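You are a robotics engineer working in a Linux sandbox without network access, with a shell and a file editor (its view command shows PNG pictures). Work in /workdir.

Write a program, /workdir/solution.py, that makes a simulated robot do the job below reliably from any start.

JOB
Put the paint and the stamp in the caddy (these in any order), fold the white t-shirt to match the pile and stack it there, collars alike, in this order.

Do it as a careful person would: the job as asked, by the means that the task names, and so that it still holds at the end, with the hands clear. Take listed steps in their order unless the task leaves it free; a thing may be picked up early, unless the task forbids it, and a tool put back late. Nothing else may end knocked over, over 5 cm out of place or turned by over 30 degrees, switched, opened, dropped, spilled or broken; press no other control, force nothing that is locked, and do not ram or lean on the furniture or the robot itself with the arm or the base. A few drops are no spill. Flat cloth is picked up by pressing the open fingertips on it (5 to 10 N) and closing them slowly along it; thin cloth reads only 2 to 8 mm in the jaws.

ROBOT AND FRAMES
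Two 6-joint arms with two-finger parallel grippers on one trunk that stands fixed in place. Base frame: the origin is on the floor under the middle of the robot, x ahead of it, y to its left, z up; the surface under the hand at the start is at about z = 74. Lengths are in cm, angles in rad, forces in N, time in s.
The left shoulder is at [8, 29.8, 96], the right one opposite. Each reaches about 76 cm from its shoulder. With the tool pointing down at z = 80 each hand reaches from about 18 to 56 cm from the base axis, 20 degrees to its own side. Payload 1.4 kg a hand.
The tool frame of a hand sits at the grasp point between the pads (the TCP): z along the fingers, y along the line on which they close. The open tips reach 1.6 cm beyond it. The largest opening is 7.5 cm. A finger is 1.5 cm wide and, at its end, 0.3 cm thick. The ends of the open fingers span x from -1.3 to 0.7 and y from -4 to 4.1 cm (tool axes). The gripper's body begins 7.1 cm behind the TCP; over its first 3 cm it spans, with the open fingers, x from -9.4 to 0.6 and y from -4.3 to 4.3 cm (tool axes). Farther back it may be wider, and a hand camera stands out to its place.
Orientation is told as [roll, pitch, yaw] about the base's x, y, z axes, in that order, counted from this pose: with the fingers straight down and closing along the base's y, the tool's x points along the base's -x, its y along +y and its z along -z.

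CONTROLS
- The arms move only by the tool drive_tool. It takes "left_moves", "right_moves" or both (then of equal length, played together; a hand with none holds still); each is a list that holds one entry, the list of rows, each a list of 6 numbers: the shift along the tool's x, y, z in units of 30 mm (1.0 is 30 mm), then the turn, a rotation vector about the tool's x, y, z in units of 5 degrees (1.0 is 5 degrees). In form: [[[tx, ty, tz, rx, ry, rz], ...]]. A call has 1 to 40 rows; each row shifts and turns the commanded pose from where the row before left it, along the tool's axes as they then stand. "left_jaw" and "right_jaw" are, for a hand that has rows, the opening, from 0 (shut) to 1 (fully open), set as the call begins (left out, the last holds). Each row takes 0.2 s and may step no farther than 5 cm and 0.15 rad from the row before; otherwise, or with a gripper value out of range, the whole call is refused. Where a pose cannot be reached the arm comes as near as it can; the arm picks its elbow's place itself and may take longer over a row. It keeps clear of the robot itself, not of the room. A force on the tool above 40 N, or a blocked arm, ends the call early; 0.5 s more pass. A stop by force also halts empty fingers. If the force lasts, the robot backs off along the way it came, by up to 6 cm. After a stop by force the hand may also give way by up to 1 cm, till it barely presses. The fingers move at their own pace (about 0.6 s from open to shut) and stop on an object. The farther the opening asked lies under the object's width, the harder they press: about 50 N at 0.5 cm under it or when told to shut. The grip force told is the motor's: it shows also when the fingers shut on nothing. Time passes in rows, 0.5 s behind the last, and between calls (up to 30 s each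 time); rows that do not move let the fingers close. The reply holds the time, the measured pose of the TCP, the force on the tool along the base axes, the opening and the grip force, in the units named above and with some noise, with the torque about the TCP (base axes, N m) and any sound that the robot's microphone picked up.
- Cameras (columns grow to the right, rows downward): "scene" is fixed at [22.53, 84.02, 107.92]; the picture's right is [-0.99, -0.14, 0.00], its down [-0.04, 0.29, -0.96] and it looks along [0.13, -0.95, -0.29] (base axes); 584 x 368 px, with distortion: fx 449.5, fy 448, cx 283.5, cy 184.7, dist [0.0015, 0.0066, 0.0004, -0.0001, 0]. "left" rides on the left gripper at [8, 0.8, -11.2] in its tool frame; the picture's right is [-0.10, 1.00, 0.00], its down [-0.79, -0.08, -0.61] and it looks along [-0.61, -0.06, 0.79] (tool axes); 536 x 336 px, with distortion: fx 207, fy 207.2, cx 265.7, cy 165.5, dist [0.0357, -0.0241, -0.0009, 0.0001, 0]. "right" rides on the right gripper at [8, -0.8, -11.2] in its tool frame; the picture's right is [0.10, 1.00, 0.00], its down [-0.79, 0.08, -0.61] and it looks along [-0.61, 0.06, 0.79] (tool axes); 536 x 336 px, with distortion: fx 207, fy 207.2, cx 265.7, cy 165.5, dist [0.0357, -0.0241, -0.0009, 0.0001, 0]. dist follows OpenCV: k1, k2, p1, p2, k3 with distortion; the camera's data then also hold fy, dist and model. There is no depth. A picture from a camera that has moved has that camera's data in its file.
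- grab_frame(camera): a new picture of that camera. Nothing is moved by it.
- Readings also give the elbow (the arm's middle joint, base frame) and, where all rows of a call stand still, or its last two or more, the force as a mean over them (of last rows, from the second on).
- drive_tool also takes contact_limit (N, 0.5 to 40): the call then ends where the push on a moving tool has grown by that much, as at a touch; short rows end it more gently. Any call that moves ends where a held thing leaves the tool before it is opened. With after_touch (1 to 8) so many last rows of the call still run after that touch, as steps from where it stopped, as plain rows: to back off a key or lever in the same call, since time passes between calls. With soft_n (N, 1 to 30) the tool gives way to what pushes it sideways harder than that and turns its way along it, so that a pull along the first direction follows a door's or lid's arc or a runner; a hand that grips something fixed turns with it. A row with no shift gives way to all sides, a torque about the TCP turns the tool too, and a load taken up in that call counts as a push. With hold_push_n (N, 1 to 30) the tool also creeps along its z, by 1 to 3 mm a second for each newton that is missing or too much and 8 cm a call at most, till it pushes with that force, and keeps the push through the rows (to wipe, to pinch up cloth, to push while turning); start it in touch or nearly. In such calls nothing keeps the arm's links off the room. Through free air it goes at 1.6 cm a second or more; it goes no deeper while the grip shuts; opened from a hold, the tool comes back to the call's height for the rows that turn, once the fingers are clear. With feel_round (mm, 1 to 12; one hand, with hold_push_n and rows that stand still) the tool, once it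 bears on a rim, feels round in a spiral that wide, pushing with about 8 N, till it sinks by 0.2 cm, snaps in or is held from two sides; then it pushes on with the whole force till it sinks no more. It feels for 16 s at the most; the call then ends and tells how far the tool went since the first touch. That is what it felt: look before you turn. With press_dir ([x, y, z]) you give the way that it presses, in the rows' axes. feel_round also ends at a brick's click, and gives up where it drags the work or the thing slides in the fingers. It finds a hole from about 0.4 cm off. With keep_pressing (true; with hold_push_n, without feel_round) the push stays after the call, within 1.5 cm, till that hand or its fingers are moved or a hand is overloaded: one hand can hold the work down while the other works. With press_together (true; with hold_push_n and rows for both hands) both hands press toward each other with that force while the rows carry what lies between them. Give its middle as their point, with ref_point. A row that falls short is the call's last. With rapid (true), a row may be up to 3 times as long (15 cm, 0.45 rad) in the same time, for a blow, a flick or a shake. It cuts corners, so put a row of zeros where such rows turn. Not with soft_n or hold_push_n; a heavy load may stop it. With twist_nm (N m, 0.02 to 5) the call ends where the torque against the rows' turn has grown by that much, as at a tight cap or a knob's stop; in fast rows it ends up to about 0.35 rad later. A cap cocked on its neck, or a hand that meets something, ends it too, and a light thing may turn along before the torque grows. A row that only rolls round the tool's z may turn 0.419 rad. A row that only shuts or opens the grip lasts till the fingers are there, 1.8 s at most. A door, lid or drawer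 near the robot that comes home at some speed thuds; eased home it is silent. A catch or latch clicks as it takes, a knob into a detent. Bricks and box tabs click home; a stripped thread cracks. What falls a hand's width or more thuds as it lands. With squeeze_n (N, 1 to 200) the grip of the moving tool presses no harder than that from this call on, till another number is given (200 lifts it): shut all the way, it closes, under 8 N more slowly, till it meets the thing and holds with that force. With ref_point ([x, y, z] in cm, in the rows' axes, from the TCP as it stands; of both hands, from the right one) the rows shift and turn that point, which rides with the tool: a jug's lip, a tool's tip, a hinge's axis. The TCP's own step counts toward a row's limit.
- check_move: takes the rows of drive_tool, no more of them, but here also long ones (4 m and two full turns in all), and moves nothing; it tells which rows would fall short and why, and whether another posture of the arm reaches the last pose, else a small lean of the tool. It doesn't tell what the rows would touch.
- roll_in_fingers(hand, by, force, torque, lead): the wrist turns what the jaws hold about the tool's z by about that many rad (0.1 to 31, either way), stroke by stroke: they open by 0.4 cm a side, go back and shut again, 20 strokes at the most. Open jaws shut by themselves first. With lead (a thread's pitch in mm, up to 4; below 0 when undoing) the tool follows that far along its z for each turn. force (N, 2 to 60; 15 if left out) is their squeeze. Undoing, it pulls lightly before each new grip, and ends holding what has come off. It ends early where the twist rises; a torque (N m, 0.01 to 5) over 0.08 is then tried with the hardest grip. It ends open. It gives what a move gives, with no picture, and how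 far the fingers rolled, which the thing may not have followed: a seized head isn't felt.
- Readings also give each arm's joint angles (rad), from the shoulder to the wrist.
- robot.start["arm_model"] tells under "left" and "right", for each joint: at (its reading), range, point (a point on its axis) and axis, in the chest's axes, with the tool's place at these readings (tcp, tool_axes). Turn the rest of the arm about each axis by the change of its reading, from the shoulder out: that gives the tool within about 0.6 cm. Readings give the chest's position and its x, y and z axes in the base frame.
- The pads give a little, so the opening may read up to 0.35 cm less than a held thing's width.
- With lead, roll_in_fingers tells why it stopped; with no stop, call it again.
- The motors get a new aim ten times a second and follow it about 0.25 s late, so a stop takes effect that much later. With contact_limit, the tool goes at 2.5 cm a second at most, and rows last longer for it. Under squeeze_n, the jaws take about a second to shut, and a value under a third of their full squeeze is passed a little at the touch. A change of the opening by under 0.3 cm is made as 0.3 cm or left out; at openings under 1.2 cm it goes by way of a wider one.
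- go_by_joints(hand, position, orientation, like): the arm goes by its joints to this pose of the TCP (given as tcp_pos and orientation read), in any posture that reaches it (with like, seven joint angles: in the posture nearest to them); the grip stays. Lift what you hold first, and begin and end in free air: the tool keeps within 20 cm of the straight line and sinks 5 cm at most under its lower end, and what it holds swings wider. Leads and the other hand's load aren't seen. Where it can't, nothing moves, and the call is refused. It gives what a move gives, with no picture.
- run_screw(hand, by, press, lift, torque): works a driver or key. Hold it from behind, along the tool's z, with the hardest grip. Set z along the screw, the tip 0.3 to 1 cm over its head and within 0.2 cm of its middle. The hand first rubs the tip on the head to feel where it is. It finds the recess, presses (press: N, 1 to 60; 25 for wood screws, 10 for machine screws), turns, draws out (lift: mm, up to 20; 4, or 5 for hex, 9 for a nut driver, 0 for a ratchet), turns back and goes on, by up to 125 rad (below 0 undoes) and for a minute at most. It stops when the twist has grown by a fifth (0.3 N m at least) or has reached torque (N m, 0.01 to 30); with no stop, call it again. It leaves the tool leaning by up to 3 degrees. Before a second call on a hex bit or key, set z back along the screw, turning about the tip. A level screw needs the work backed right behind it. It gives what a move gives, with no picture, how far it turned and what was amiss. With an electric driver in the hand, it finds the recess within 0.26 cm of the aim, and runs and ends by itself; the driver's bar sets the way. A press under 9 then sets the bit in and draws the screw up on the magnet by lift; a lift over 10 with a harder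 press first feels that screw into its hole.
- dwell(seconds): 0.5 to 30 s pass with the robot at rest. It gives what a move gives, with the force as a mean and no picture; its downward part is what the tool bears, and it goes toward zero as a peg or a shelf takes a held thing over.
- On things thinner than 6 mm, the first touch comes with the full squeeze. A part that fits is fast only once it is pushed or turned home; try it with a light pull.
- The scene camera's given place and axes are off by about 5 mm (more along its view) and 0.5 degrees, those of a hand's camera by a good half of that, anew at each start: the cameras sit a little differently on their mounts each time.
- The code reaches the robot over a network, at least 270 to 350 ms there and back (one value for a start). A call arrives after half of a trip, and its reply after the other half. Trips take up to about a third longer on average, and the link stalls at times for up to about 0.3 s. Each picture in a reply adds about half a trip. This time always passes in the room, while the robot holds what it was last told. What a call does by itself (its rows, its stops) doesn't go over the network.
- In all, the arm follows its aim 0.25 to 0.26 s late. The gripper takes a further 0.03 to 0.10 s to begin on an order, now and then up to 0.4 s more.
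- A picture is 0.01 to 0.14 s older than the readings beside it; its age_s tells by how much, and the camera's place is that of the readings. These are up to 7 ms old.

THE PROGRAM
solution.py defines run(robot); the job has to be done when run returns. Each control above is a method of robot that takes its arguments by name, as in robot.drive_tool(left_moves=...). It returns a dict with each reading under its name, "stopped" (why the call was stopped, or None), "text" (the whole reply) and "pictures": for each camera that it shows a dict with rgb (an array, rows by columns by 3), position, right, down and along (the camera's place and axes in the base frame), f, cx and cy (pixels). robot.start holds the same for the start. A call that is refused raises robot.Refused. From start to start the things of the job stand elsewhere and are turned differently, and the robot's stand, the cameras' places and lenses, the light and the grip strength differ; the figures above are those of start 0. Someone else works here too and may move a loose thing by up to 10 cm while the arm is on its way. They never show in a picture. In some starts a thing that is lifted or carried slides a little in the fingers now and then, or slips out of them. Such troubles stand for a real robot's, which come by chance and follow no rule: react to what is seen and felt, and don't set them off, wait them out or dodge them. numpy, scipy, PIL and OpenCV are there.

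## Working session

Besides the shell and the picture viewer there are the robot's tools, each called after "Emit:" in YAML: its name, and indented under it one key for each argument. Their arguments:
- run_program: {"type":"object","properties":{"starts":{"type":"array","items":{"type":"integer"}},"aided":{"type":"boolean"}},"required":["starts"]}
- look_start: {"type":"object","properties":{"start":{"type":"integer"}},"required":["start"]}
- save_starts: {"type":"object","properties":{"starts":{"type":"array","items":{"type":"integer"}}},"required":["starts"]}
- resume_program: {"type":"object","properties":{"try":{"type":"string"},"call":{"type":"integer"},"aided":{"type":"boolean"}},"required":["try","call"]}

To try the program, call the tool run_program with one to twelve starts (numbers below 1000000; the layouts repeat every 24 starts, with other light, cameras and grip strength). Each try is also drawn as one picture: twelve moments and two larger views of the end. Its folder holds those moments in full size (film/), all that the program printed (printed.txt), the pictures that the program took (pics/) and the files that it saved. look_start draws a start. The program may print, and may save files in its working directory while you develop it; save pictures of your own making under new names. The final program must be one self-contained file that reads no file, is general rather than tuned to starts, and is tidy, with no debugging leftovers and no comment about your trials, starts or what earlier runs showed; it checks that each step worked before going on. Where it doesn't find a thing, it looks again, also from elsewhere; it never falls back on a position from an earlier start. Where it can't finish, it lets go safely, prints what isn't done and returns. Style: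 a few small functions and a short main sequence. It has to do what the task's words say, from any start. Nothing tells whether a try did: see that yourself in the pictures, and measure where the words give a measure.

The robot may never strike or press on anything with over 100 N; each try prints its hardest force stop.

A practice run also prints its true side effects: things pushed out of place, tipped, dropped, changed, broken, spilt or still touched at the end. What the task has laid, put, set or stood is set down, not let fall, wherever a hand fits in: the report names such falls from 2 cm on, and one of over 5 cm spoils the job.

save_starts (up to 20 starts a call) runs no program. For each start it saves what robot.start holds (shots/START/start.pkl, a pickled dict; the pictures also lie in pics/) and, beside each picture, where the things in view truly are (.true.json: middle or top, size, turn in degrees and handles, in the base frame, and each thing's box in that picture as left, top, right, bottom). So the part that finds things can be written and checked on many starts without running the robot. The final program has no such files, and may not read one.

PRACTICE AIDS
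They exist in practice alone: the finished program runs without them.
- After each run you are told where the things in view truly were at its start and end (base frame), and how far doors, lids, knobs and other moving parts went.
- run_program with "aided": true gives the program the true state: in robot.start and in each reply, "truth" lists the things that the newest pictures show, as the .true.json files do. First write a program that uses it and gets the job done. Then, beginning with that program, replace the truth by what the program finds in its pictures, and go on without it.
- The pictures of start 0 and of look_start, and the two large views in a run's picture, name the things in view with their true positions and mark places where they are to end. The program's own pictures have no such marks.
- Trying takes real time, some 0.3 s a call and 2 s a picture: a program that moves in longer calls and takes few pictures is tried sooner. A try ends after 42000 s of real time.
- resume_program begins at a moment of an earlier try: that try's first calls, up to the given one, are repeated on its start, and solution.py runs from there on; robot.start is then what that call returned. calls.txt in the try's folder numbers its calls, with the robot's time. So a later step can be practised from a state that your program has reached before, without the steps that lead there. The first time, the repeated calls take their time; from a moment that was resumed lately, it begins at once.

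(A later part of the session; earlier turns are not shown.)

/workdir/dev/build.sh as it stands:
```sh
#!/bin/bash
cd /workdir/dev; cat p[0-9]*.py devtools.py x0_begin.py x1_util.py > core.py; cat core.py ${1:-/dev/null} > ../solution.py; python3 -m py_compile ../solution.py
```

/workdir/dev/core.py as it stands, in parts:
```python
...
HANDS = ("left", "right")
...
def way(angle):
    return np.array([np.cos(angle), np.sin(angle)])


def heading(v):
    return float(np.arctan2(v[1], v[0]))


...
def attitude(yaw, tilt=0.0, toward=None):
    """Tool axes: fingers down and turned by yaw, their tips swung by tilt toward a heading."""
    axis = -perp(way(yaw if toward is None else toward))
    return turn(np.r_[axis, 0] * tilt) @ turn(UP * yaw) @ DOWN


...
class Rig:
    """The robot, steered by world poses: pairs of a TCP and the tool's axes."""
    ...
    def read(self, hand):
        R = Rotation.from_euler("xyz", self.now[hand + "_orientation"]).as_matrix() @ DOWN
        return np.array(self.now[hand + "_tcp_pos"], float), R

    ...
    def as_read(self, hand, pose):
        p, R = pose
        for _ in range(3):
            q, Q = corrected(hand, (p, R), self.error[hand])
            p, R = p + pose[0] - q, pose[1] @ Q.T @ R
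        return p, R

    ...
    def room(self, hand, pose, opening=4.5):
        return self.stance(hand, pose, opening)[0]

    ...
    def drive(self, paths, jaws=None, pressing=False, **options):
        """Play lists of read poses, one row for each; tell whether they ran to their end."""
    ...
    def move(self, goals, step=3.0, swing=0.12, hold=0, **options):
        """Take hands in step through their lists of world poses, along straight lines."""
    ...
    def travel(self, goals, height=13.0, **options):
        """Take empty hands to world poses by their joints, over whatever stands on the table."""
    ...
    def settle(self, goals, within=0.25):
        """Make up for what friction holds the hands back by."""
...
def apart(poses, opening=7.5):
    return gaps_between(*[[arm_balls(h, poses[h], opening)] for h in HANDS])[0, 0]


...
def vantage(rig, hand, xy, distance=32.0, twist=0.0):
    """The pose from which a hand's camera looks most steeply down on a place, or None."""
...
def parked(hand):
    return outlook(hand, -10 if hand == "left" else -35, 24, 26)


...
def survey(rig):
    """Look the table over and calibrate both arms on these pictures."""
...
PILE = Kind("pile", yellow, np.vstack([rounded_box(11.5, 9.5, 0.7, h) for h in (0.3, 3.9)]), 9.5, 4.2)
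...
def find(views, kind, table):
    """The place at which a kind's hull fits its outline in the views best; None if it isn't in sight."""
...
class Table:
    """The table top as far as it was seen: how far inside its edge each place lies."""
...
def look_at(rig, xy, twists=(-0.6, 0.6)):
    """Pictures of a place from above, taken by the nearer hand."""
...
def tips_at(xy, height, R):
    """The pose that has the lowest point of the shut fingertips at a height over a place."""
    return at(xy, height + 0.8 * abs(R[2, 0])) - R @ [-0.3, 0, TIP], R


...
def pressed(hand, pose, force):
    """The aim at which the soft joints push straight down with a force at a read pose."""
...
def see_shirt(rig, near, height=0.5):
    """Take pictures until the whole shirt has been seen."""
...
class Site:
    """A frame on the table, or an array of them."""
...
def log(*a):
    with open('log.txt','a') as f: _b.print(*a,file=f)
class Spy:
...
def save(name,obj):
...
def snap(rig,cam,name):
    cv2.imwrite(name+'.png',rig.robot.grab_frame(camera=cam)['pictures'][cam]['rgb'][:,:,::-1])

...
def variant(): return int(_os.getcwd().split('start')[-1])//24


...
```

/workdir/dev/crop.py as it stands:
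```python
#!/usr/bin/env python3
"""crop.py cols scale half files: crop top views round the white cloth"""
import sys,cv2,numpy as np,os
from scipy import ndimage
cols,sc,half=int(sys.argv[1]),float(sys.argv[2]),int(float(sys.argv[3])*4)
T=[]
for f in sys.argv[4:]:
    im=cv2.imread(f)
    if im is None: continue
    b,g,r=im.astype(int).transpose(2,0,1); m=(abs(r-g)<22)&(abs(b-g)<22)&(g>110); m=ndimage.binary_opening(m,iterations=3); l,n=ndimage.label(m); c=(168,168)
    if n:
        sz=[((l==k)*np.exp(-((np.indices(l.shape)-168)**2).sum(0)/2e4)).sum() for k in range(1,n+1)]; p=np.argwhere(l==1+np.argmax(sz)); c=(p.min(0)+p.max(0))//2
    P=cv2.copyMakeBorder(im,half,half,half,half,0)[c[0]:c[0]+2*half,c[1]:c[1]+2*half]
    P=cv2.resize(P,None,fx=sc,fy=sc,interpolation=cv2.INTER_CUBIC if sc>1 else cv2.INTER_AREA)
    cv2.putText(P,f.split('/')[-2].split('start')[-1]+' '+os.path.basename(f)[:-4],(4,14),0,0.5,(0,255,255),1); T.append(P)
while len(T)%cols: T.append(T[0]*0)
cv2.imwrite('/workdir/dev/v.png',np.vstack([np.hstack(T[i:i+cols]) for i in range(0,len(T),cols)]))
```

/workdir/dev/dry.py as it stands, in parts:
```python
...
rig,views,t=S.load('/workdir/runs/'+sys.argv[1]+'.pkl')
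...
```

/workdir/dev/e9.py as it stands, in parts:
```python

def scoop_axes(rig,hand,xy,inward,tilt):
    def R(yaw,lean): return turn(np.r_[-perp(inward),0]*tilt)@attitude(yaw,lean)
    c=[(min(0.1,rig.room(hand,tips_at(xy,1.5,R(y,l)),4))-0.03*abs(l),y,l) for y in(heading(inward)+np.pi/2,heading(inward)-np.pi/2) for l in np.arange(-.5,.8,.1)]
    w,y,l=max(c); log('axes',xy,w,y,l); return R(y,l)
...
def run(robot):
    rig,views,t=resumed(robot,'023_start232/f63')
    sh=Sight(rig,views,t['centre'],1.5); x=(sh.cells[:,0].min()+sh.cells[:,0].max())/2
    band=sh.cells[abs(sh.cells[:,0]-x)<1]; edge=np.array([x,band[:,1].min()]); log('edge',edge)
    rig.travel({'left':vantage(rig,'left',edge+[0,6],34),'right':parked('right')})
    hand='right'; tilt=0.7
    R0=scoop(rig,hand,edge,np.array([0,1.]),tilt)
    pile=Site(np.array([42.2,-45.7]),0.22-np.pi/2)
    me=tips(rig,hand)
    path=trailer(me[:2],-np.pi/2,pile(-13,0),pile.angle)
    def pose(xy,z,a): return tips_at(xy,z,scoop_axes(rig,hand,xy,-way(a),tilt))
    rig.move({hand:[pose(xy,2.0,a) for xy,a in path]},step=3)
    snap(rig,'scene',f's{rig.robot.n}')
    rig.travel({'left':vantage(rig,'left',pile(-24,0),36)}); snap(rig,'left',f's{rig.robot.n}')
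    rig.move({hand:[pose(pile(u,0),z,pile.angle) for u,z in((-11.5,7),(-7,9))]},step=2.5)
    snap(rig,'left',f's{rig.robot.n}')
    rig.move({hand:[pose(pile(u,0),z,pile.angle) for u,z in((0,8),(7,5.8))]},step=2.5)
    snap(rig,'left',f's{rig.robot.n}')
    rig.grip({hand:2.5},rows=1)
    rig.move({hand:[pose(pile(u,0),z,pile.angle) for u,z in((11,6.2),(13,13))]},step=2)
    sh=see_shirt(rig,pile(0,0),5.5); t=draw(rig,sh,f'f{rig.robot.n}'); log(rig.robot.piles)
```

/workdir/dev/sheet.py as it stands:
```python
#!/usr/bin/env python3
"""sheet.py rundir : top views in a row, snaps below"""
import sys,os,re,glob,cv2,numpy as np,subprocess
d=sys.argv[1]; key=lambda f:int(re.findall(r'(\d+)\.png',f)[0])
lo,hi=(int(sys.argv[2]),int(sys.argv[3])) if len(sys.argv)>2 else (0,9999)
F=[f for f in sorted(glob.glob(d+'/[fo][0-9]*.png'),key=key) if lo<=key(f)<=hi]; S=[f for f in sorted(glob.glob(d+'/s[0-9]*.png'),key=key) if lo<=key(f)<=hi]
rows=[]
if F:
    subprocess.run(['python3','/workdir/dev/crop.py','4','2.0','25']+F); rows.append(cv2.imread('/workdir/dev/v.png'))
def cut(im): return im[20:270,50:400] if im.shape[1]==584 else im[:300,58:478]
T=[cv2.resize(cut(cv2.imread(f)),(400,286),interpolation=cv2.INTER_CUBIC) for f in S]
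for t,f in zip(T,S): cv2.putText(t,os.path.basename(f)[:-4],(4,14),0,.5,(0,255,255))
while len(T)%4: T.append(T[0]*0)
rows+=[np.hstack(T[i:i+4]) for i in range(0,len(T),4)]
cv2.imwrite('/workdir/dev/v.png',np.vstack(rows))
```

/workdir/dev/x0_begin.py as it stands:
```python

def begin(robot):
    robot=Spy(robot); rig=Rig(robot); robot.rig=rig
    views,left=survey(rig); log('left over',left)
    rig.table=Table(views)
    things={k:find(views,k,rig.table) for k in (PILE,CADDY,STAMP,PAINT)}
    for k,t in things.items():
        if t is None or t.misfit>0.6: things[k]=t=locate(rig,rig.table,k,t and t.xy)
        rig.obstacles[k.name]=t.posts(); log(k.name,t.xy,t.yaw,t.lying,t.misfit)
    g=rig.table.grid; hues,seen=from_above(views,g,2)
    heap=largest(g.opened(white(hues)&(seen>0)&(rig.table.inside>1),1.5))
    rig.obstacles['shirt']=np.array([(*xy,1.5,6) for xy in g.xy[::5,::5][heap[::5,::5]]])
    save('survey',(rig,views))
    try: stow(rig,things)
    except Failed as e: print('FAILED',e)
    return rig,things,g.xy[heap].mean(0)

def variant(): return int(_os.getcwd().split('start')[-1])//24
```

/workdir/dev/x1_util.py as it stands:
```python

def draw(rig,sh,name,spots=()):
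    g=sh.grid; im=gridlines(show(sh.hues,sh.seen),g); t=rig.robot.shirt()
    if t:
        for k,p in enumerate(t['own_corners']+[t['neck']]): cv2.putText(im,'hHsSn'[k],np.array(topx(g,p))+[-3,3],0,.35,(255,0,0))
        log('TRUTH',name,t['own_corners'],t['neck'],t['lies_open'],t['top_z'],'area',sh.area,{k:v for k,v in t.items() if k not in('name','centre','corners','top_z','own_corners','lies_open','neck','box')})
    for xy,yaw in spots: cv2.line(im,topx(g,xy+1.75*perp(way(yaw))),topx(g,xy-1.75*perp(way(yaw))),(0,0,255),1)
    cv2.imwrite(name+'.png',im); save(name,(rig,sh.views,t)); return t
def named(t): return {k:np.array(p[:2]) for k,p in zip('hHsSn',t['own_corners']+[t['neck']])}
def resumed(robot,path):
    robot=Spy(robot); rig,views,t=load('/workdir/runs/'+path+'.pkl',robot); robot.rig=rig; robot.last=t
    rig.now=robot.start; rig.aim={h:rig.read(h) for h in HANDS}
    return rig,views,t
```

```bash
cd /workdir/dev; python3 - <<'EOF'
s=open('e9.py').read()
s=s.replace("for y in(heading(inward)+np.pi/2,heading(inward)-np.pi/2)","for y in(heading(inward)-np.pi/2,)").replace("L=17","L=11").replace("    hand='right'; tilt=0.7","    hand='right'; tilt=0.7; rig.obstacles.pop('pile')")
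s=s.replace("    sh=see_shirt(rig,pile(0,0),5.5)","    rig.travel({'left':parked('left')}); sh=see_shirt(rig,pile(0,0),5.5)").replace("rig.travel({'left':vantage(rig,'left',pile(-24,0),36)}); snap","rig.travel({'left':vantage(rig,'left',pile(-28,0),36)}); log(apart({h:rig.pose(h) for h in HANDS})); snap")
open('e9.py','w').write(s)
EOF
./build.sh e9.py; python3 dry.py 023_start232/f63 2>&1 | cut -c1-170 | head -34
```

```text
edge [ 56.33 -13.15]
#1 t=513.3 w=0 travel | l [47.92 -0.95 92.82] F[2.1, 0.7, 0.8] o7.5 g0.1 | r [ 25.66 -43.77 100.  ] F[-8.1, -3.9, -2.3] o7.5 g0.1 
axes [ 56.33 -13.15] 0.097 0.0 0.09999999999999987
#2 t=513.3 w=0 scoop/travel | r [ 55.87 -14.63  81.54] F[-8.1, -3.9, -2.3] o4.0 g0.1 
#3 t=513.3 w=0 scoop/move | r [ 55.87 -14.63  78.04] F[-8.1, -3.9, -2.3] o4.0 g0.1 
#4 t=513.3 w=0 scoop | r [ 55.13 -10.76  76.47] F[-8.1, -3.9, -2.3] o4.0 g0.1 
#6 t=513.3 w=0 scoop | r [ 54.55 -10.86  76.45] F[-8.1, -3.9, -2.3] o0.3 g0.1 
axes [54.93 -9.87] 0.097 2.220446049250313e-16 0.09999999999999987
axes [ 50.63 -11.11] 0.1 -0.36384443800511956 -1.1102230246251565e-16
axes [ 47.24 -11.86] 0.1 -0.6036448962378251 -1.1102230246251565e-16
axes [ 44.41 -12.83] 0.1 -0.7471287331262827 -1.1102230246251565e-16
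axes [ 41.78 -14.16] 0.1 -0.8289120167483451 -1.1102230246251565e-16
axes [ 39.25 -15.79] 0.1 -0.869356063351625 -1.1102230246251565e-16
axes [ 36.84 -17.67] 0.1 -0.8777695966502427 -1.1102230246251565e-16
axes [ 34.69 -19.81] 0.1 -0.8558619799681764 -1.1102230246251565e-16
axes [ 32.98 -22.22] 0.1 -0.7983973940613688 -1.1102230246251565e-16
axes [ 32.04 -24.96] 0.1 -0.6909321453686771 -1.1102230246251565e-16
axes [ 32.38 -28.05] 0.1 -0.504959921846555 -1.1102230246251565e-16
axes [ 34.77 -31.13] 0.1 -0.20023522496565005 -1.1102230246251565e-16
axes [ 39.36 -33.01] 0.1 0.2200000000000002 -1.1102230246251565e-16
#8 t=513.3 w=0 move | r [ 39.3  -34.09  79.67] F[-8.1, -3.9, -2.3] o0.3 g0.1 
#10 t=513.3 w=0 travel | l [30.76 -9.81 95.21] F[2.1, 0.7, 0.8] o7.5 g0.1 
10.871498921811089
axes [ 39.69 -34.48] 0.1 0.2200000000000002 -1.1102230246251565e-16
axes [ 40.67 -38.87] 0.1 0.2200000000000002 -1.1102230246251565e-16
#12 t=513.3 w=0 move | r [ 40.6  -39.94  85.69] F[-8.1, -3.9, -2.3] o0.3 g0.1 OUT OF RANGE
axes [ 42.2 -45.7] 0.09100000000000001 0.2200000000000002 0.2999999999999998
axes [ 43.73 -52.53] 0.08500000000000002 0.2200000000000002 0.4999999999999998
#14 t=513.3 w=0 move | r [ 42.9  -53.55  81.94] F[-8.1, -3.9, -2.3] o0.3 g0.1 OUT OF RANGE
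#16 t=513.3 w=0 grip | r [ 42.9  -53.55  81.94] F[-8.1, -3.9, -2.3] o2.5 g0.1 
axes [ 44.6  -56.43] 0.07900000000000001 0.2200000000000002 0.6999999999999997
axes [ 45.04 -58.39] -0.0712105056742621 0.2200000000000002 0.6999999999999997
#17 t=513.3 w=0 move | r [ 43.95 -59.31  88.71] F[-8.1, -3.9, -2.3] o2.5 g0.1 OUT OF RANGE
#18 t=513.3 w=0 travel | l [ 29.64  34.17 100.  ] F[2.1, 0.7, 0.8] o7.5 g0.1 
```

```bash
cd /workdir/dev; python3 - <<'EOF'
s=open('e9.py').read()
s=s.replace("def scoop_axes(rig,hand,xy,inward,tilt):","def scoop_axes(rig,hand,xy,inward,tilt,z=1.5):").replace("tips_at(xy,1.5,R(y,l))","tips_at(xy,z,R(y,l))").replace("scoop_axes(rig,hand,xy,-way(a),tilt))","scoop_axes(rig,hand,xy,-way(a),tilt if z<10 else 0.3,z))")
open('e9.py','w').write(s)
EOF
./build.sh e9.py; python3 dry.py 023_start232/f63 2>&1 | cut -c1-170 | sed -n 21,34p
```

```text
#8 t=513.3 w=0 move | r [ 39.3  -34.09  79.67] F[-8.1, -3.9, -2.3] o0.3 g0.1 
#10 t=513.3 w=0 travel | l [30.76 -9.81 95.21] F[2.1, 0.7, 0.8] o7.5 g0.1 
10.871498921811089
axes [ 39.69 -34.48] 0.1 0.2200000000000002 -1.1102230246251565e-16
axes [ 40.67 -38.87] 0.09400000000000001 0.2200000000000002 0.19999999999999984
#12 t=513.3 w=0 move | r [ 40.28 -39.95  85.74] F[-8.1, -3.9, -2.3] o0.3 g0.1 
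axes [ 42.2 -45.7] 0.08800000000000001 0.2200000000000002 0.3999999999999998
axes [ 43.73 -52.53] 0.08200000000000002 0.2200000000000002 0.5999999999999996
#14 t=513.3 w=0 move | r [ 42.77 -53.51  81.91] F[-8.1, -3.9, -2.3] o0.3 g0.1 
#16 t=513.3 w=0 grip | r [ 42.77 -53.51  81.91] F[-8.1, -3.9, -2.3] o2.5 g0.1 
axes [ 44.6  -56.43] 0.07900000000000001 0.2200000000000002 0.6999999999999997
axes [ 45.04 -58.39] 0.08500000000000002 0.2200000000000002 0.4999999999999998
#17 t=513.3 w=0 move | r [ 44.11 -58.97  89.1 ] F[-8.1, -3.9, -2.3] o2.5 g0.1 
#18 t=513.3 w=0 travel | l [ 29.64  34.17 100.  ] F[2.1, 0.7, 0.8] o7.5 g0.1 
```

Emit:
resume_program:
  try: "023_start232"
  call: 264
  aided: true

```text
start 232: the program ran to its end; ended at 556 s after 24 calls; force stops 0; side effects: none; picture: runs/024_start232/film.png
truly, at the start (base frame, cm): paint middle [31.9, 19.3, 78.7], turned -107.0 degrees; caddy top [38.0, 33.5, 74.4], turned -90.0 degrees; stamp middle [30.8, 11.3, 77.1], turned -14.0 degrees; white t-shirt middle [39.5, -12.1, 76.2], its own corners (two of the hem, then the upper outer ends) [[34.9, -15.2, 74.3], [39.8, -11.4, 74.2], [43.7, -17.7, 74.1], [33.4, -1.4, 74.1]], the middle of its top edge [43.5, -7.9, 74.2], 22% lying open; caddy middle [38.0, 33.5, 75.7], turned -90.0 degrees
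truly, at the end (base frame, cm): paint middle [41.2, 32.5, 79.1], turned -80.0 degrees; caddy top [38.0, 33.5, 74.4], turned -90.0 degrees; stamp middle [35.1, 33.8, 77.5], turned 2.0 degrees; white t-shirt middle [42.7, -35.1, 77.6], its own corners (two of the hem, then the upper outer ends) [[48.6, -21.8, 74.2], [43.3, -30.8, 74.2], [37.7, -37.8, 78.3], [40.1, -21.0, 74.3]], the middle of its top edge [32.0, -44.5, 78.3], 34% lying open; folded yellow t-shirt middle [42.8, -45.7, 77.1], turned -77.0 degrees; folded yellow t-shirt middle [43.8, -44.5, 75.0], turned -80.0 degrees; caddy middle [38.0, 33.5, 75.7], turned -90.0 degrees
```

```bash
cd /workdir; cut -c1-250 runs/024_start232/log.txt | grep -v ^axes; python3 dev/sheet.py runs/024_start232
```

```text
edge [ 56.33 -13.15]
#1 t=517.4 w=3 travel | l [47.79 -0.86 92.71] F[-2.3, 1.3, 0.3] o7.5 g0.0 | r [ 26.18 -43.49  99.9 ] F[3.5, -0.9, 1.2] o7.5 g0.0
#2 t=520.8 w=6 scoop/travel | r [ 55.78 -14.75  81.7 ] F[-9.5, 0.7, 0.2] o4.0 g0.0
#3 t=522.2 w=8 scoop/move | r [ 56.14 -14.65  78.39] F[7.3, 0.5, -1.2] o4.0 g0.1
#4 t=523.2 w=9 scoop/settle/move | r [ 55.79 -14.69  77.7 ] F[-2.2, -0.8, 0.9] o4.0 g0.1
#5 t=524.6 w=10 scoop/settle/move | r [ 55.79 -14.69  77.76] F[-8.8, 0.2, 0.2] o4.0 g0.0
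#6 t=527.5 w=18 scoop | r [ 56.31 -12.53  76.82] F[-9.4, -5.7, 7.0] o4.0 g0.2
#8 t=529.4 w=34 scoop | r [ 55.62 -11.1   75.82] F[1.6, -1.3, 3.5] o0.16 g52.4
#10 t=536.2 w=109 move | r [ 39.15 -33.95  77.5 ] F[-3.6, 1.0, -0.7] o0.16 g52.1
#12 t=538.5 w=130 travel | l [30.84 -9.62 94.73] F[1.2, 0.4, -2.0] o7.5 g0.1
11.36403516839998
#14 t=540.9 w=151 move | r [ 40.16 -39.78  84.06] F[3.9, -3.7, -1.3] o0.16 g52.3
#16 t=543.5 w=179 move | r [ 42.77 -53.1   81.28] F[-1.3, 2.4, 1.2] o0.16 g52.4
#18 t=545.2 w=197 grip | r [ 42.88 -53.38  81.37] F[-0.2, 0.6, -0.1] o2.46 g0.1
#19 t=547.5 w=201 move | r [ 44.07 -59.06  88.22] F[-5.0, 5.0, -1.2] o2.46 g0.0
#20 t=550.9 w=204 travel | l [29.73 33.93 99.93] F[3.6, -0.5, 0.6] o7.5 g0.0
#21 t=553.3 w=206 see_shirt/travel | l [29.66 34.07 99.92] F[1.0, -0.5, -0.4] o7.5 g0.0 | r [ 42.73 -45.91  92.04] F[6.5, -3.9, 2.2] o7.46 g0.0
#23 t=555.3 w=208 see_shirt/travel | l [ 29.48  34.05 100.03] F[-1.9, -1.1, -0.6] o7.5 g0.0 | r [ 38.04 -38.27  91.86] F[5.6, -0.9, 0.1] o7.46 g0.0
TRUTH f24 [[48.6, -21.8, 74.2], [43.3, -30.8, 74.2], [37.7, -37.8, 78.3], [40.1, -21.0, 74.3]] [32.0, -44.5, 78.3] 0.34 82.0 area 440.6875 {}
[{'name': 'folded yellow t-shirt', 'centre': [42.8, -45.7, 77.1], 'size': [18.9, 22.9, 2.1], 'yaw': -77.0, 'tilt': 0, 'foot_top_z': [76.1, 78.2]}]
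```

View /workdir/dev/v.png

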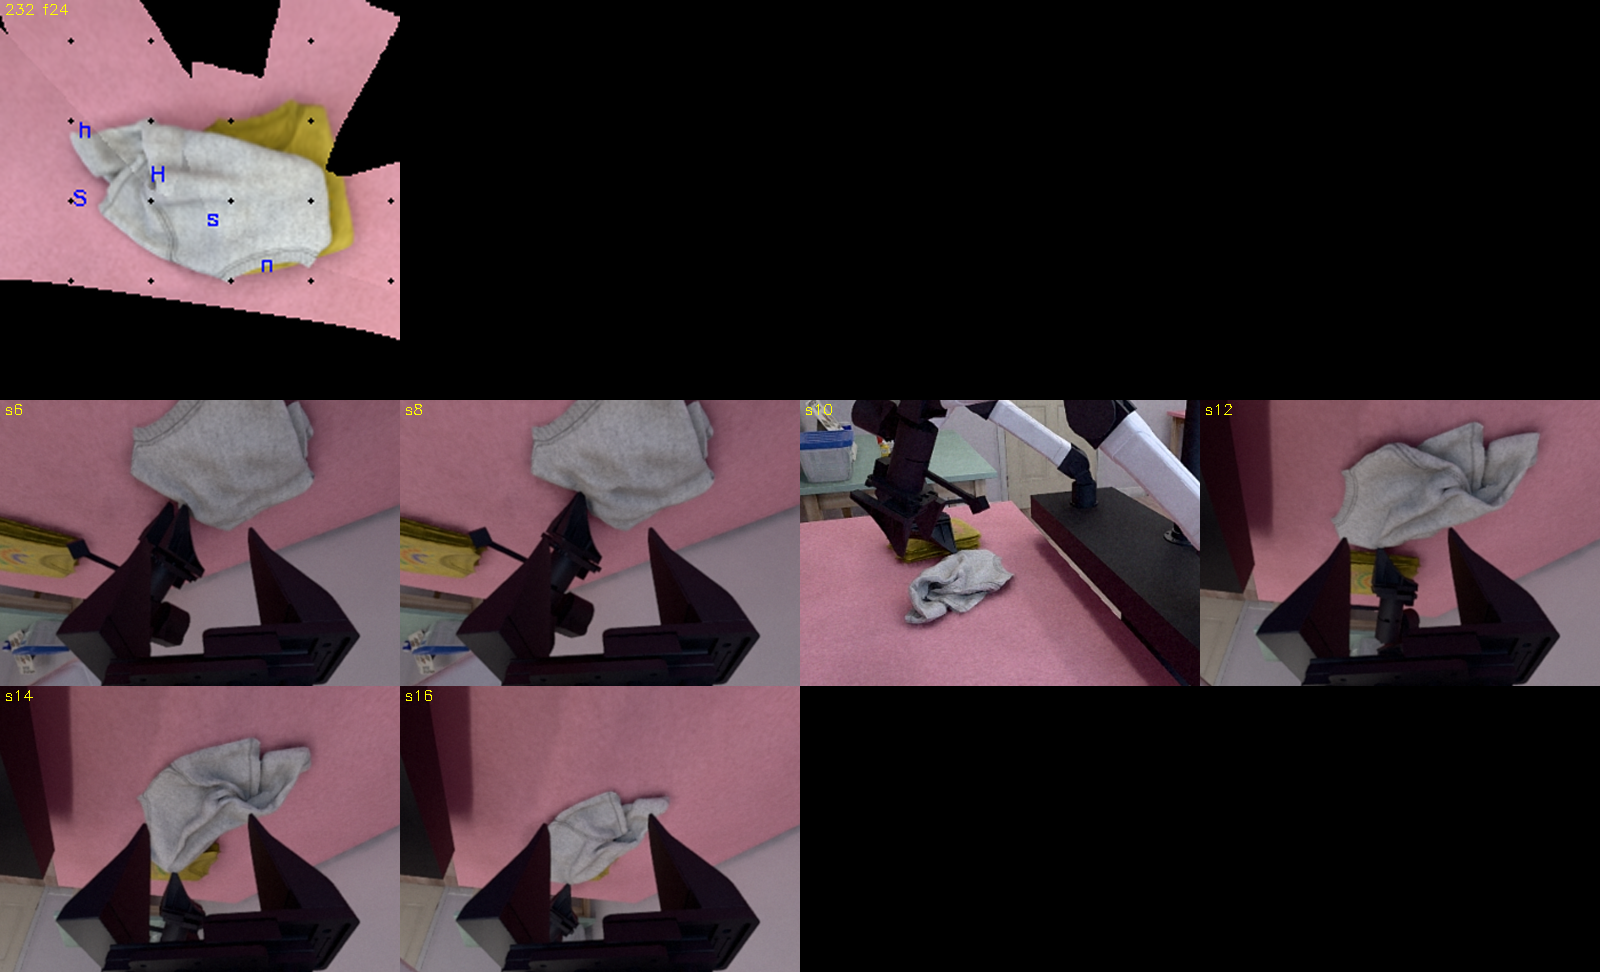

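```bash
cd /workdir; for r in 014_start280 015_start232 016_start280 017_start280 018_start232 021_start232 022_start232; do echo $r; ls runs/$r | grep -E "^[fs][0-9]+.png" | tr '\n' ' '; echo; done; python3 dev/crop.py 8 1.0 25 $(for r in 014_start280 015_start232 016_start280 017_start280 018_start232 021_start232 022_start232; do ls runs/$r/f[0-9]*.png 2>/dev/null | sort -V; done); for r in 014_start280 015_start232 016_start280; do sed -n '/^def resumed/,$p' runs/$r/solution.py | tail -n +5 | cut -c1-200 | head -50; echo ------; done
```

```text
014_start280

015_start232

016_start280
s6.png 
017_start280
f23.png f48.png f65.png s29.png s31.png s54.png s56.png s6.png s8.png 
018_start232

021_start232

022_start232
f23.png f44.png f61.png s29.png s31.png s50.png s52.png s6.png s8.png 
------
------
def take_pair(rig,spots,width=3.0,force=6.0,leeway=0.5,dry=False):
    room,plan=plan_pinch(rig,spots,leeway)
    log('take_pair',room,apart({h:tips_at(xy,0,R) for h,(xy,R) in plan.items()}),{h:(xy,R[:,2],round(yaw_of(R),2)) for h,(xy,R) in plan.items()})
    if not dry: pinch(rig,plan,width,force)
    return plan
def yaw_of(R): return heading(R[:,1])-np.pi/2
def tuck(rig,ends,out,drop,width=3.0,pull=0.6,slant=0.5,over=0.5):
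    along=unit(ends[1]-ends[0]); yaw=heading(perp(out))
    plan=take_pair(rig,[(e,yaw) for e in ends],width)
    mid=(ends[0]+ends[1])/2
    P=lambda *pts:{h:[(*(xy+pull*unit(xy-mid)+u*out),z) for u,z in pts] for h,(xy,R) in plan.items()}
    yaws={h:yaw_of(R) for h,(xy,R) in plan.items()}
    sweep(rig,P((-0.5*drop,0.7*drop+2),(-drop-1,drop+2)),yaws,lean=0.1,step=3,pressing=True)
    snap(rig,'scene',f's{rig.robot.n}')
    sweep(rig,P((-0.6*drop-2,0.5*drop+1),(-4,2.5),(over,0.8)),yaws,lean=0.1,slant=-slant*out,step=2.5,pressing=True)
    snap(rig,'scene',f's{rig.robot.n}')
    rig.grip({h:2.2 for h in HANDS},rows=1)
    rig.move({h:[(rig.pose(h)[0]+np.r_[2*out,2],rig.pose(h)[1]),raised(h,(rig.pose(h)[0]+np.r_[2*out,0],rig.pose(h)[1]),TABLE+10)] for h in HANDS})
def frame(sh,t):
    C=named(t); hem=(C['h']+C['H'])/2; site=Site(hem,heading(C['n']-hem))
    for _ in range(2):
        L=site.local(sh.cells); lo=np.percentile(L[abs(L[:,1])<13,0],0.7); m=[]
        for a in(5,20):
            b=L[abs(L[:,0]-lo-a)<1.5,1]; m.append(site(lo+a,(b.max()+b.min())/2))
        site=Site(m[0],heading(m[1]-m[0]))
    return site
def run(robot):
    rig,views,t=resumed(robot,'013_start280/o181')
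    sh=Sight(rig,views,t['centre']); site=frame(sh,t); log('frame',site.origin,site.angle)
    for sg in(1,-1):
        L=site.local(sh.cells)*[1,sg]; band=L[abs(L[:,1]-9)<0.5,0]
        ends=[site(band.min()+1.3,sg*9),site(band.max()-1.3,sg*9)]
        tuck(rig,ends,sg*site.aside,L[:,1].max()-9)
        sh=see_shirt(rig,sh.middle); t=draw(rig,sh,f'f{rig.robot.n}',[(e,site.angle) for e in ends])
    L=site.local(sh.cells); a=L[:,0].max()-22.5; band=L[abs(L[:,0]-a)<0.7,1]
    ends=[site(a,band.min()+1.3),site(a,band.max()-1.3)]
    tuck(rig,ends,-site.ahead,a-L[:,0].min(),4.0)
    sh=see_shirt(rig,sh.middle+8*site.ahead,1.0); t=draw(rig,sh,f'f{rig.robot.n}',[(e,site.angle+1.57) for e in ends])
------
```

View /workdir/dev/v.png

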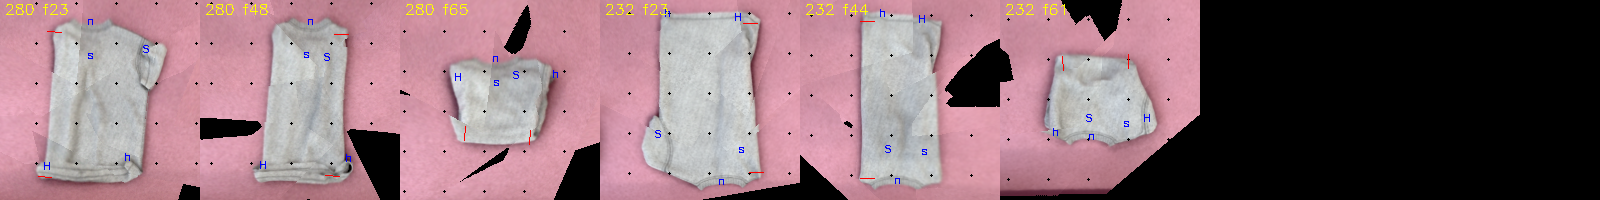

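```bash
cd /workdir; python3 dev/crop.py 8 1.0 25 $(for r in 013_start232 013_start280 013_start256 013_start208 013_start184 013_start160 013_start136 013_start112; do (ls runs/$r/o[0-9]*.png | sort -V | tail -1; ls runs/$r/f[0-9]*.png 2>/dev/null | sort -V; for i in 1 2 3 4 5 6 7 8; do ls runs/$r/o0.png; done) | head -8; done); cat dev/crop.py
```

```text
#!/usr/bin/env python3
"""crop.py cols scale half files: crop top views round the white cloth"""
import sys,cv2,numpy as np,os
from scipy import ndimage
cols,sc,half=int(sys.argv[1]),float(sys.argv[2]),int(float(sys.argv[3])*4)
T=[]
for f in sys.argv[4:]:
    im=cv2.imread(f)
    if im is None: continue
    b,g,r=im.astype(int).transpose(2,0,1); m=(abs(r-g)<22)&(abs(b-g)<22)&(g>110); m=ndimage.binary_opening(m,iterations=3); l,n=ndimage.label(m); c=(168,168)
    if n:
        sz=[((l==k)*np.exp(-((np.indices(l.shape)-168)**2).sum(0)/2e4)).sum() for k in range(1,n+1)]; p=np.argwhere(l==1+np.argmax(sz)); c=(p.min(0)+p.max(0))//2
    P=cv2.copyMakeBorder(im,half,half,half,half,0)[c[0]:c[0]+2*half,c[1]:c[1]+2*half]
    P=cv2.resize(P,None,fx=sc,fy=sc,interpolation=cv2.INTER_CUBIC if sc>1 else cv2.INTER_AREA)
    cv2.putText(P,f.split('/')[-2].split('start')[-1]+' '+os.path.basename(f)[:-4],(4,14),0,0.5,(0,255,255),1); T.append(P)
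while len(T)%cols: T.append(T[0]*0)
cv2.imwrite('/workdir/dev/v.png',np.vstack([np.hstack(T[i:i+cols]) for i in range(0,len(T),cols)]))
```

View /workdir/dev/v.png

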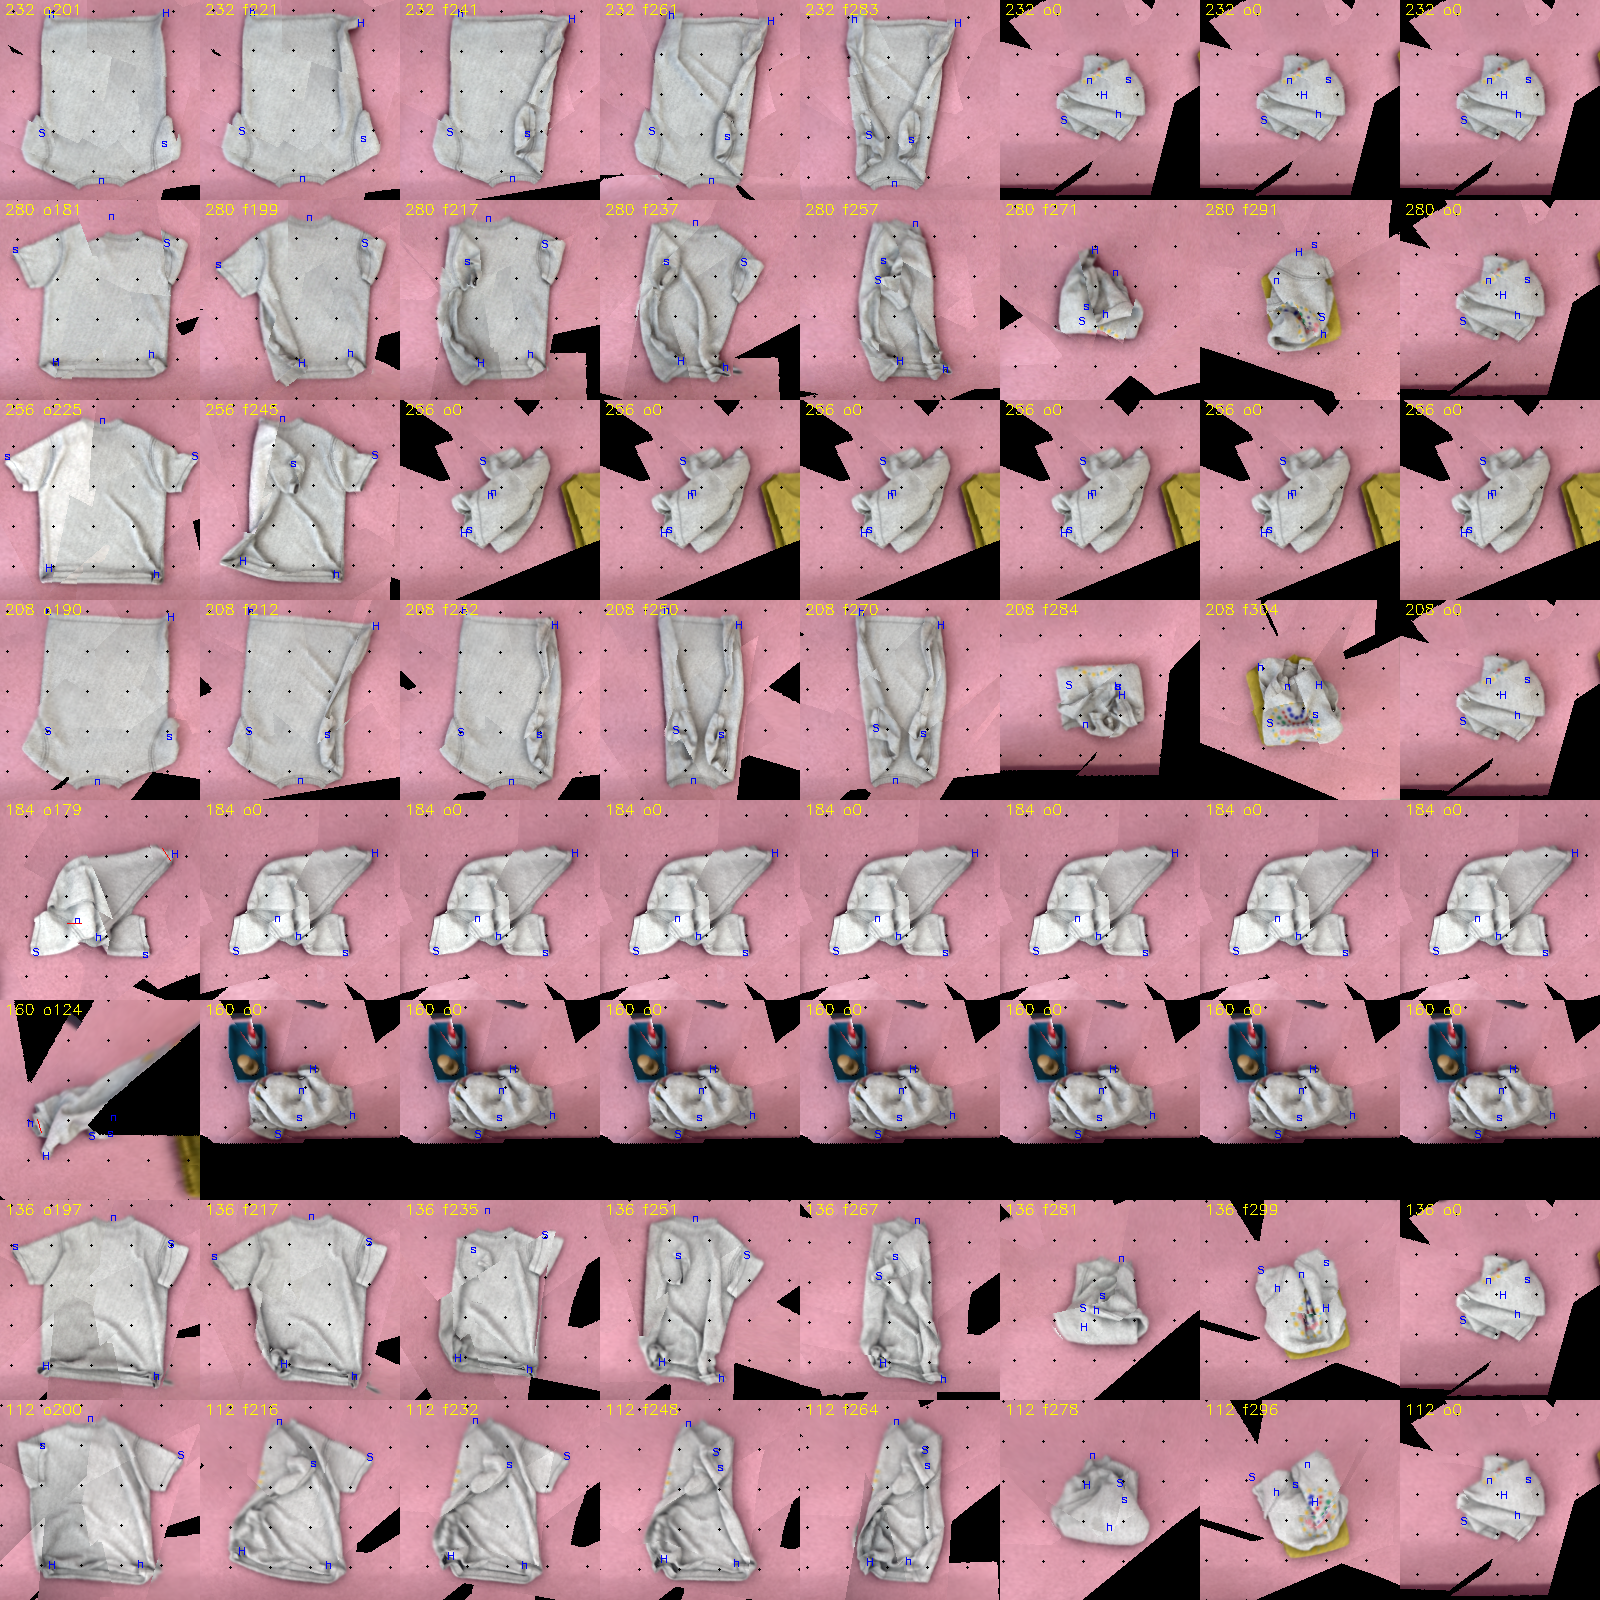

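```bash
cd /workdir/dev; cat > e10.py <<'EOF'

def slabs(rig,xy):
    v=look_at(rig,xy,(0.0,)); T=sorted([t for t in rig.robot.truth if 'yellow' in t['name']],key=lambda t:t['centre'][2])
    log('SLABS',[(t['centre'],t['yaw'],t['tilt']) for t in T]); save(f'p{rig.robot.n}',(rig,v,T))
    t=T[0]; return Site(t['centre'][:2],np.radians(t['yaw']+90))
def run(robot):
    robot=Spy(robot); rig=Rig(robot); robot.rig=rig; V=variant()%6
    views,left=survey(rig); rig.table=Table(views); pile=find(views,PILE,rig.table); save('survey',(rig,views))
    P=slabs(rig,pile.xy); h='right'
    if V==0:   # press on top and drag right
        R=attitude(P.angle); xy=P(-2,-3)
        rig.travel({h:tips_at(xy,8,R)},jaws={h:7.5})
        T=lambda u,f:pressed(h,rig.as_read(h,tips_at(xy+u*P.aside,4.2,R)),f)
        rig.drive({h:[T(0,0),T(0,3),T(0,6)]+[T(-u,6) for u in np.linspace(0,12,10)]},pressing=True)
        rig.move({h:[tips_at(xy-12*P.aside,10,R)]})
    else:
        # pushes on the right face toward the left, flat side ahead
        off,slant,tilt={1:(0,0,0.2),2:(6.5,0,0.2),3:(-6.5,0,0.0),4:(0,0.45,0.2),5:(0,0,-0.1)}[V]
        R=attitude(P.angle-np.pi/2,-tilt); xy=P(off-9.5*np.tan(slant),-9.5); d=way(P.angle+np.pi/2-slant)
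        log('room',rig.room(h,tips_at(xy-3*d,1,R),7.5))
        rig.travel({h:tips_at(xy-4*P.aside,8,R)},jaws={h:7.5})
        rig.move({h:[tips_at(xy-4*P.aside,0.8,R)]}); rig.settle({h:tips_at(xy-4*P.aside,0.8,R)})
        rig.move({h:[tips_at(xy-1*P.aside+u*d,0.8,R) for u in(0,10)]},step=1.5)
        snap(rig,'right',f's{rig.robot.n}')
        rig.move({h:[tips_at(xy+6*d,z,R) for z in(1,9)]})
    P=slabs(rig,P.origin)
    # a push away from the robot with the slanting side ahead
    R=attitude(P.angle,[0.75,0.5,0.3][V%3]); xy=P(-11.5,0); d=P.ahead
    log('room',rig.room(h,tips_at(xy-5*d,1,R),7.5))
    if rig.room(h,tips_at(xy-5*d,1,R),7.5)>0:
        rig.travel({h:tips_at(xy-5*d,9,R)},jaws={h:7.5})
        rig.move({h:[tips_at(xy-5*d,0.8,R)]}); rig.settle({h:tips_at(xy-5*d,0.8,R)})
        rig.move({h:[tips_at(xy+7*d,0.8,R)]},step=1.5)
        snap(rig,'right',f's{rig.robot.n}')
        rig.move({h:[tips_at(xy+3*d,z,R) for z in(1,9)]})
        P=slabs(rig,P.origin)
EOF
./build.sh e10.py
```

```text
(no output)
```

Emit:
run_program:
  starts: [23,47,71,95,119,143]
  aided: true

```text
start 23: the program ran to its end; ended at 92 s after 57 calls; force stops 1, the hardest at 40 N; side effects: tee pile was pushed out of place; picture: runs/025_start23/film.png
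truly, at the start (base frame, cm): paint middle [47.7, -1.7, 78.7], turned 142.0 degrees; caddy top [54.0, 14.2, 74.4], turned 153.0 degrees; stamp middle [37.8, 6.0, 77.1], turned -68.0 degrees; white t-shirt middle [43.8, -21.5, 76.2], its own corners (two of the hem, then the upper outer ends) [[39.4, -24.8, 74.3], [44.1, -20.8, 74.2], [48.3, -26.8, 74.1], [37.1, -11.1, 74.2]], the middle of its top edge [47.5, -17.1, 74.2], 22% lying open; caddy middle [54.0, 14.2, 75.7], turned 153.0 degrees; folded yellow t-shirt middle [44.5, -45.3, 77.1], turned -92.0 degrees; folded yellow t-shirt middle [45.5, -45.2, 75.0], turned -95.0 degrees
truly, at the end (base frame, cm): paint middle [47.7, -1.7, 78.7], turned 142.0 degrees; caddy top [54.0, 14.2, 74.4], turned 153.0 degrees; stamp middle [37.8, 6.0, 77.1], turned -68.0 degrees; white t-shirt middle [43.8, -21.5, 76.2], its own corners (two of the hem, then the upper outer ends) [[39.4, -24.8, 74.3], [44.1, -20.8, 74.2], [48.3, -26.8, 74.1], [37.1, -11.1, 74.2]], the middle of its top edge [47.5, -17.1, 74.2], 22% lying open; folded yellow t-shirt middle [48.2, -57.2, 77.1], turned -94.0 degrees; folded yellow t-shirt middle [48.1, -56.9, 75.0], turned -97.0 degrees; caddy middle [54.0, 14.2, 75.7], turned 153.0 degrees

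start 47: the program ran to its end; ended at 88 s after 52 calls; force stops 0; side effects: tee pile was pushed out of place; picture: runs/025_start47/film.png
truly, at the start (base frame, cm): paint middle [47.7, -1.7, 78.7], turned 142.0 degrees; caddy top [54.0, 14.2, 74.4], turned 153.0 degrees; stamp middle [37.8, 6.0, 77.1], turned -68.0 degrees; white t-shirt middle [43.8, -21.5, 76.2], its own corners (two of the hem, then the upper outer ends) [[39.4, -24.8, 74.3], [44.1, -20.8, 74.2], [48.3, -26.8, 74.1], [37.1, -11.1, 74.2]], the middle of its top edge [47.5, -17.1, 74.2], 22% lying open; caddy middle [54.0, 14.2, 75.7], turned 153.0 degrees
truly, at the end (base frame, cm): paint middle [47.7, -1.7, 78.7], turned 142.0 degrees; caddy top [54.0, 14.2, 74.4], turned 153.0 degrees; stamp middle [37.8, 6.0, 77.1], turned -68.0 degrees; white t-shirt middle [43.9, -20.1, 76.2], its own corners (two of the hem, then the upper outer ends) [[39.4, -23.6, 74.2], [44.4, -19.7, 74.2], [48.6, -25.7, 74.1], [36.7, -10.6, 74.1]], the middle of its top edge [47.7, -15.9, 74.2], 20% lying open; folded yellow t-shirt middle [45.5, -36.5, 77.1], turned -93.0 degrees; caddy middle [54.0, 14.2, 75.7], turned 153.0 degrees

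start 71: the program ran to its end; ended at 85 s after 52 calls; force stops 0; side effects: none; picture: runs/025_start71/film.png
truly, at the start (base frame, cm): paint middle [47.7, -1.8, 78.7], turned 142.0 degrees; caddy top [54.0, 14.2, 74.4], turned 153.0 degrees; stamp middle [37.8, 6.0, 77.1], turned -68.0 degrees; white t-shirt middle [43.8, -21.5, 76.2], its own corners (two of the hem, then the upper outer ends) [[39.3, -24.8, 74.3], [44.1, -20.8, 74.2], [48.3, -26.8, 74.1], [37.1, -11.1, 74.2]], the middle of its top edge [47.5, -17.1, 74.2], 22% lying open; caddy middle [54.0, 14.2, 75.7], turned 153.0 degrees; folded yellow t-shirt middle [44.5, -45.3, 77.1], turned -93.0 degrees; folded yellow t-shirt middle [45.5, -45.2, 75.0], turned -95.0 degrees
truly, at the end (base frame, cm): paint middle [47.7, -1.8, 78.7], turned 142.0 degrees; caddy top [54.0, 14.2, 74.4], turned 153.0 degrees; stamp middle [37.8, 6.0, 77.1], turned -68.0 degrees; white t-shirt middle [43.8, -21.5, 76.2], its own corners (two of the hem, then the upper outer ends) [[39.3, -24.8, 74.3], [44.1, -20.8, 74.2], [48.3, -26.8, 74.1], [37.1, -11.1, 74.2]], the middle of its top edge [47.5, -17.1, 74.2], 22% lying open; folded yellow t-shirt middle [45.4, -40.6, 77.1], turned -87.0 degrees; folded yellow t-shirt middle [45.4, -44.8, 75.0], turned -95.0 degrees; caddy middle [54.0, 14.2, 75.7], turned 153.0 degrees

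start 95: the program ran to its end; ended at 85 s after 52 calls; force stops 0; side effects: tee pile was pushed out of place; picture: runs/025_start95/film.png
truly, at the start (base frame, cm): paint middle [47.7, -1.8, 78.7], turned 142.0 degrees; caddy top [54.0, 14.2, 74.4], turned 153.0 degrees; stamp middle [37.8, 6.0, 77.1], turned -68.0 degrees; white t-shirt middle [43.8, -21.5, 76.2], its own corners (two of the hem, then the upper outer ends) [[39.3, -24.8, 74.3], [44.1, -20.8, 74.2], [48.3, -26.8, 74.1], [37.1, -11.1, 74.2]], the middle of its top edge [47.5, -17.1, 74.2], 22% lying open; folded yellow t-shirt middle [44.5, -45.3, 77.1], turned -93.0 degrees; caddy middle [54.0, 14.2, 75.7], turned 153.0 degrees; folded yellow t-shirt middle [45.5, -45.2, 75.0], turned -95.0 degrees
truly, at the end (base frame, cm): paint middle [47.7, -1.8, 78.7], turned 142.0 degrees; caddy top [54.0, 14.2, 74.4], turned 153.0 degrees; stamp middle [37.8, 6.0, 77.1], turned -68.0 degrees; white t-shirt middle [44.0, -19.7, 76.2], its own corners (two of the hem, then the upper outer ends) [[39.6, -22.9, 74.2], [44.5, -19.2, 74.2], [48.7, -25.4, 74.1], [36.8, -10.3, 74.1]], the middle of its top edge [47.8, -15.5, 74.2], 20% lying open; folded yellow t-shirt middle [46.5, -36.1, 77.1], turned -99.0 degrees; folded yellow t-shirt middle [47.1, -37.1, 75.0], turned -99.0 degrees; caddy middle [54.0, 14.2, 75.7], turned 153.0 degrees

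start 119: the program ran to its end; ended at 84 s after 50 calls; force stops 0; side effects: tee pile was pushed out of place; picture: runs/025_start119/film.png
truly, at the start (base frame, cm): paint middle [47.7, -1.7, 78.7], turned 142.0 degrees; caddy top [54.0, 14.2, 74.4], turned 153.0 degrees; stamp middle [37.8, 6.0, 77.1], turned -68.0 degrees; white t-shirt middle [43.8, -21.5, 76.2], its own corners (two of the hem, then the upper outer ends) [[39.4, -24.8, 74.3], [44.1, -20.8, 74.2], [48.3, -26.8, 74.1], [37.1, -11.1, 74.2]], the middle of its top edge [47.5, -17.1, 74.2], 22% lying open; caddy middle [54.0, 14.2, 75.7], turned 153.0 degrees; folded yellow t-shirt middle [44.5, -45.3, 77.1], turned -92.0 degrees; folded yellow t-shirt middle [45.5, -45.2, 75.0], turned -95.0 degrees
truly, at the end (base frame, cm): paint middle [47.7, -1.7, 78.7], turned 142.0 degrees; caddy top [54.0, 14.2, 74.4], turned 153.0 degrees; stamp middle [37.8, 6.0, 77.1], turned -68.0 degrees; white t-shirt middle [43.9, -20.9, 76.2], its own corners (two of the hem, then the upper outer ends) [[39.4, -24.3, 74.2], [44.2, -20.4, 74.2], [48.4, -26.4, 74.1], [37.0, -11.0, 74.1]], the middle of its top edge [47.6, -16.7, 74.2], 20% lying open; folded yellow t-shirt middle [48.4, -37.6, 77.1], turned -94.0 degrees; caddy middle [54.0, 14.2, 75.7], turned 153.0 degrees

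start 143: the program ran to its end; ended at 86 s after 52 calls; force stops 0; side effects: tee pile was pushed out of place; picture: runs/025_start143/film.png
truly, at the start (base frame, cm): paint middle [47.7, -1.7, 78.7], turned 142.0 degrees; caddy top [54.0, 14.2, 74.4], turned 153.0 degrees; stamp middle [37.8, 6.0, 77.1], turned -68.0 degrees; white t-shirt middle [43.8, -21.5, 76.2], its own corners (two of the hem, then the upper outer ends) [[39.4, -24.8, 74.3], [44.1, -20.8, 74.2], [48.3, -26.8, 74.1], [37.1, -11.1, 74.2]], the middle of its top edge [47.5, -17.1, 74.2], 22% lying open; caddy middle [54.0, 14.2, 75.7], turned 153.0 degrees; folded yellow t-shirt middle [44.5, -45.3, 77.1], turned -92.0 degrees; folded yellow t-shirt middle [45.5, -45.2, 75.0], turned -95.0 degrees
truly, at the end (base frame, cm): paint middle [47.7, -1.7, 78.7], turned 142.0 degrees; caddy top [54.0, 14.2, 74.4], turned 153.0 degrees; stamp middle [37.8, 6.0, 77.1], turned -68.0 degrees; white t-shirt middle [44.0, -19.6, 76.1], its own corners (two of the hem, then the upper outer ends) [[39.5, -22.9, 74.2], [44.5, -19.1, 74.2], [48.8, -25.1, 74.1], [36.6, -10.2, 74.1]], the middle of its top edge [47.7, -15.4, 74.2], 20% lying open; folded yellow t-shirt middle [45.9, -35.6, 77.1], turned -94.0 degrees; folded yellow t-shirt middle [46.5, -36.5, 75.0], turned -95.0 degrees; caddy middle [54.0, 14.2, 75.7], turned 153.0 degrees
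```

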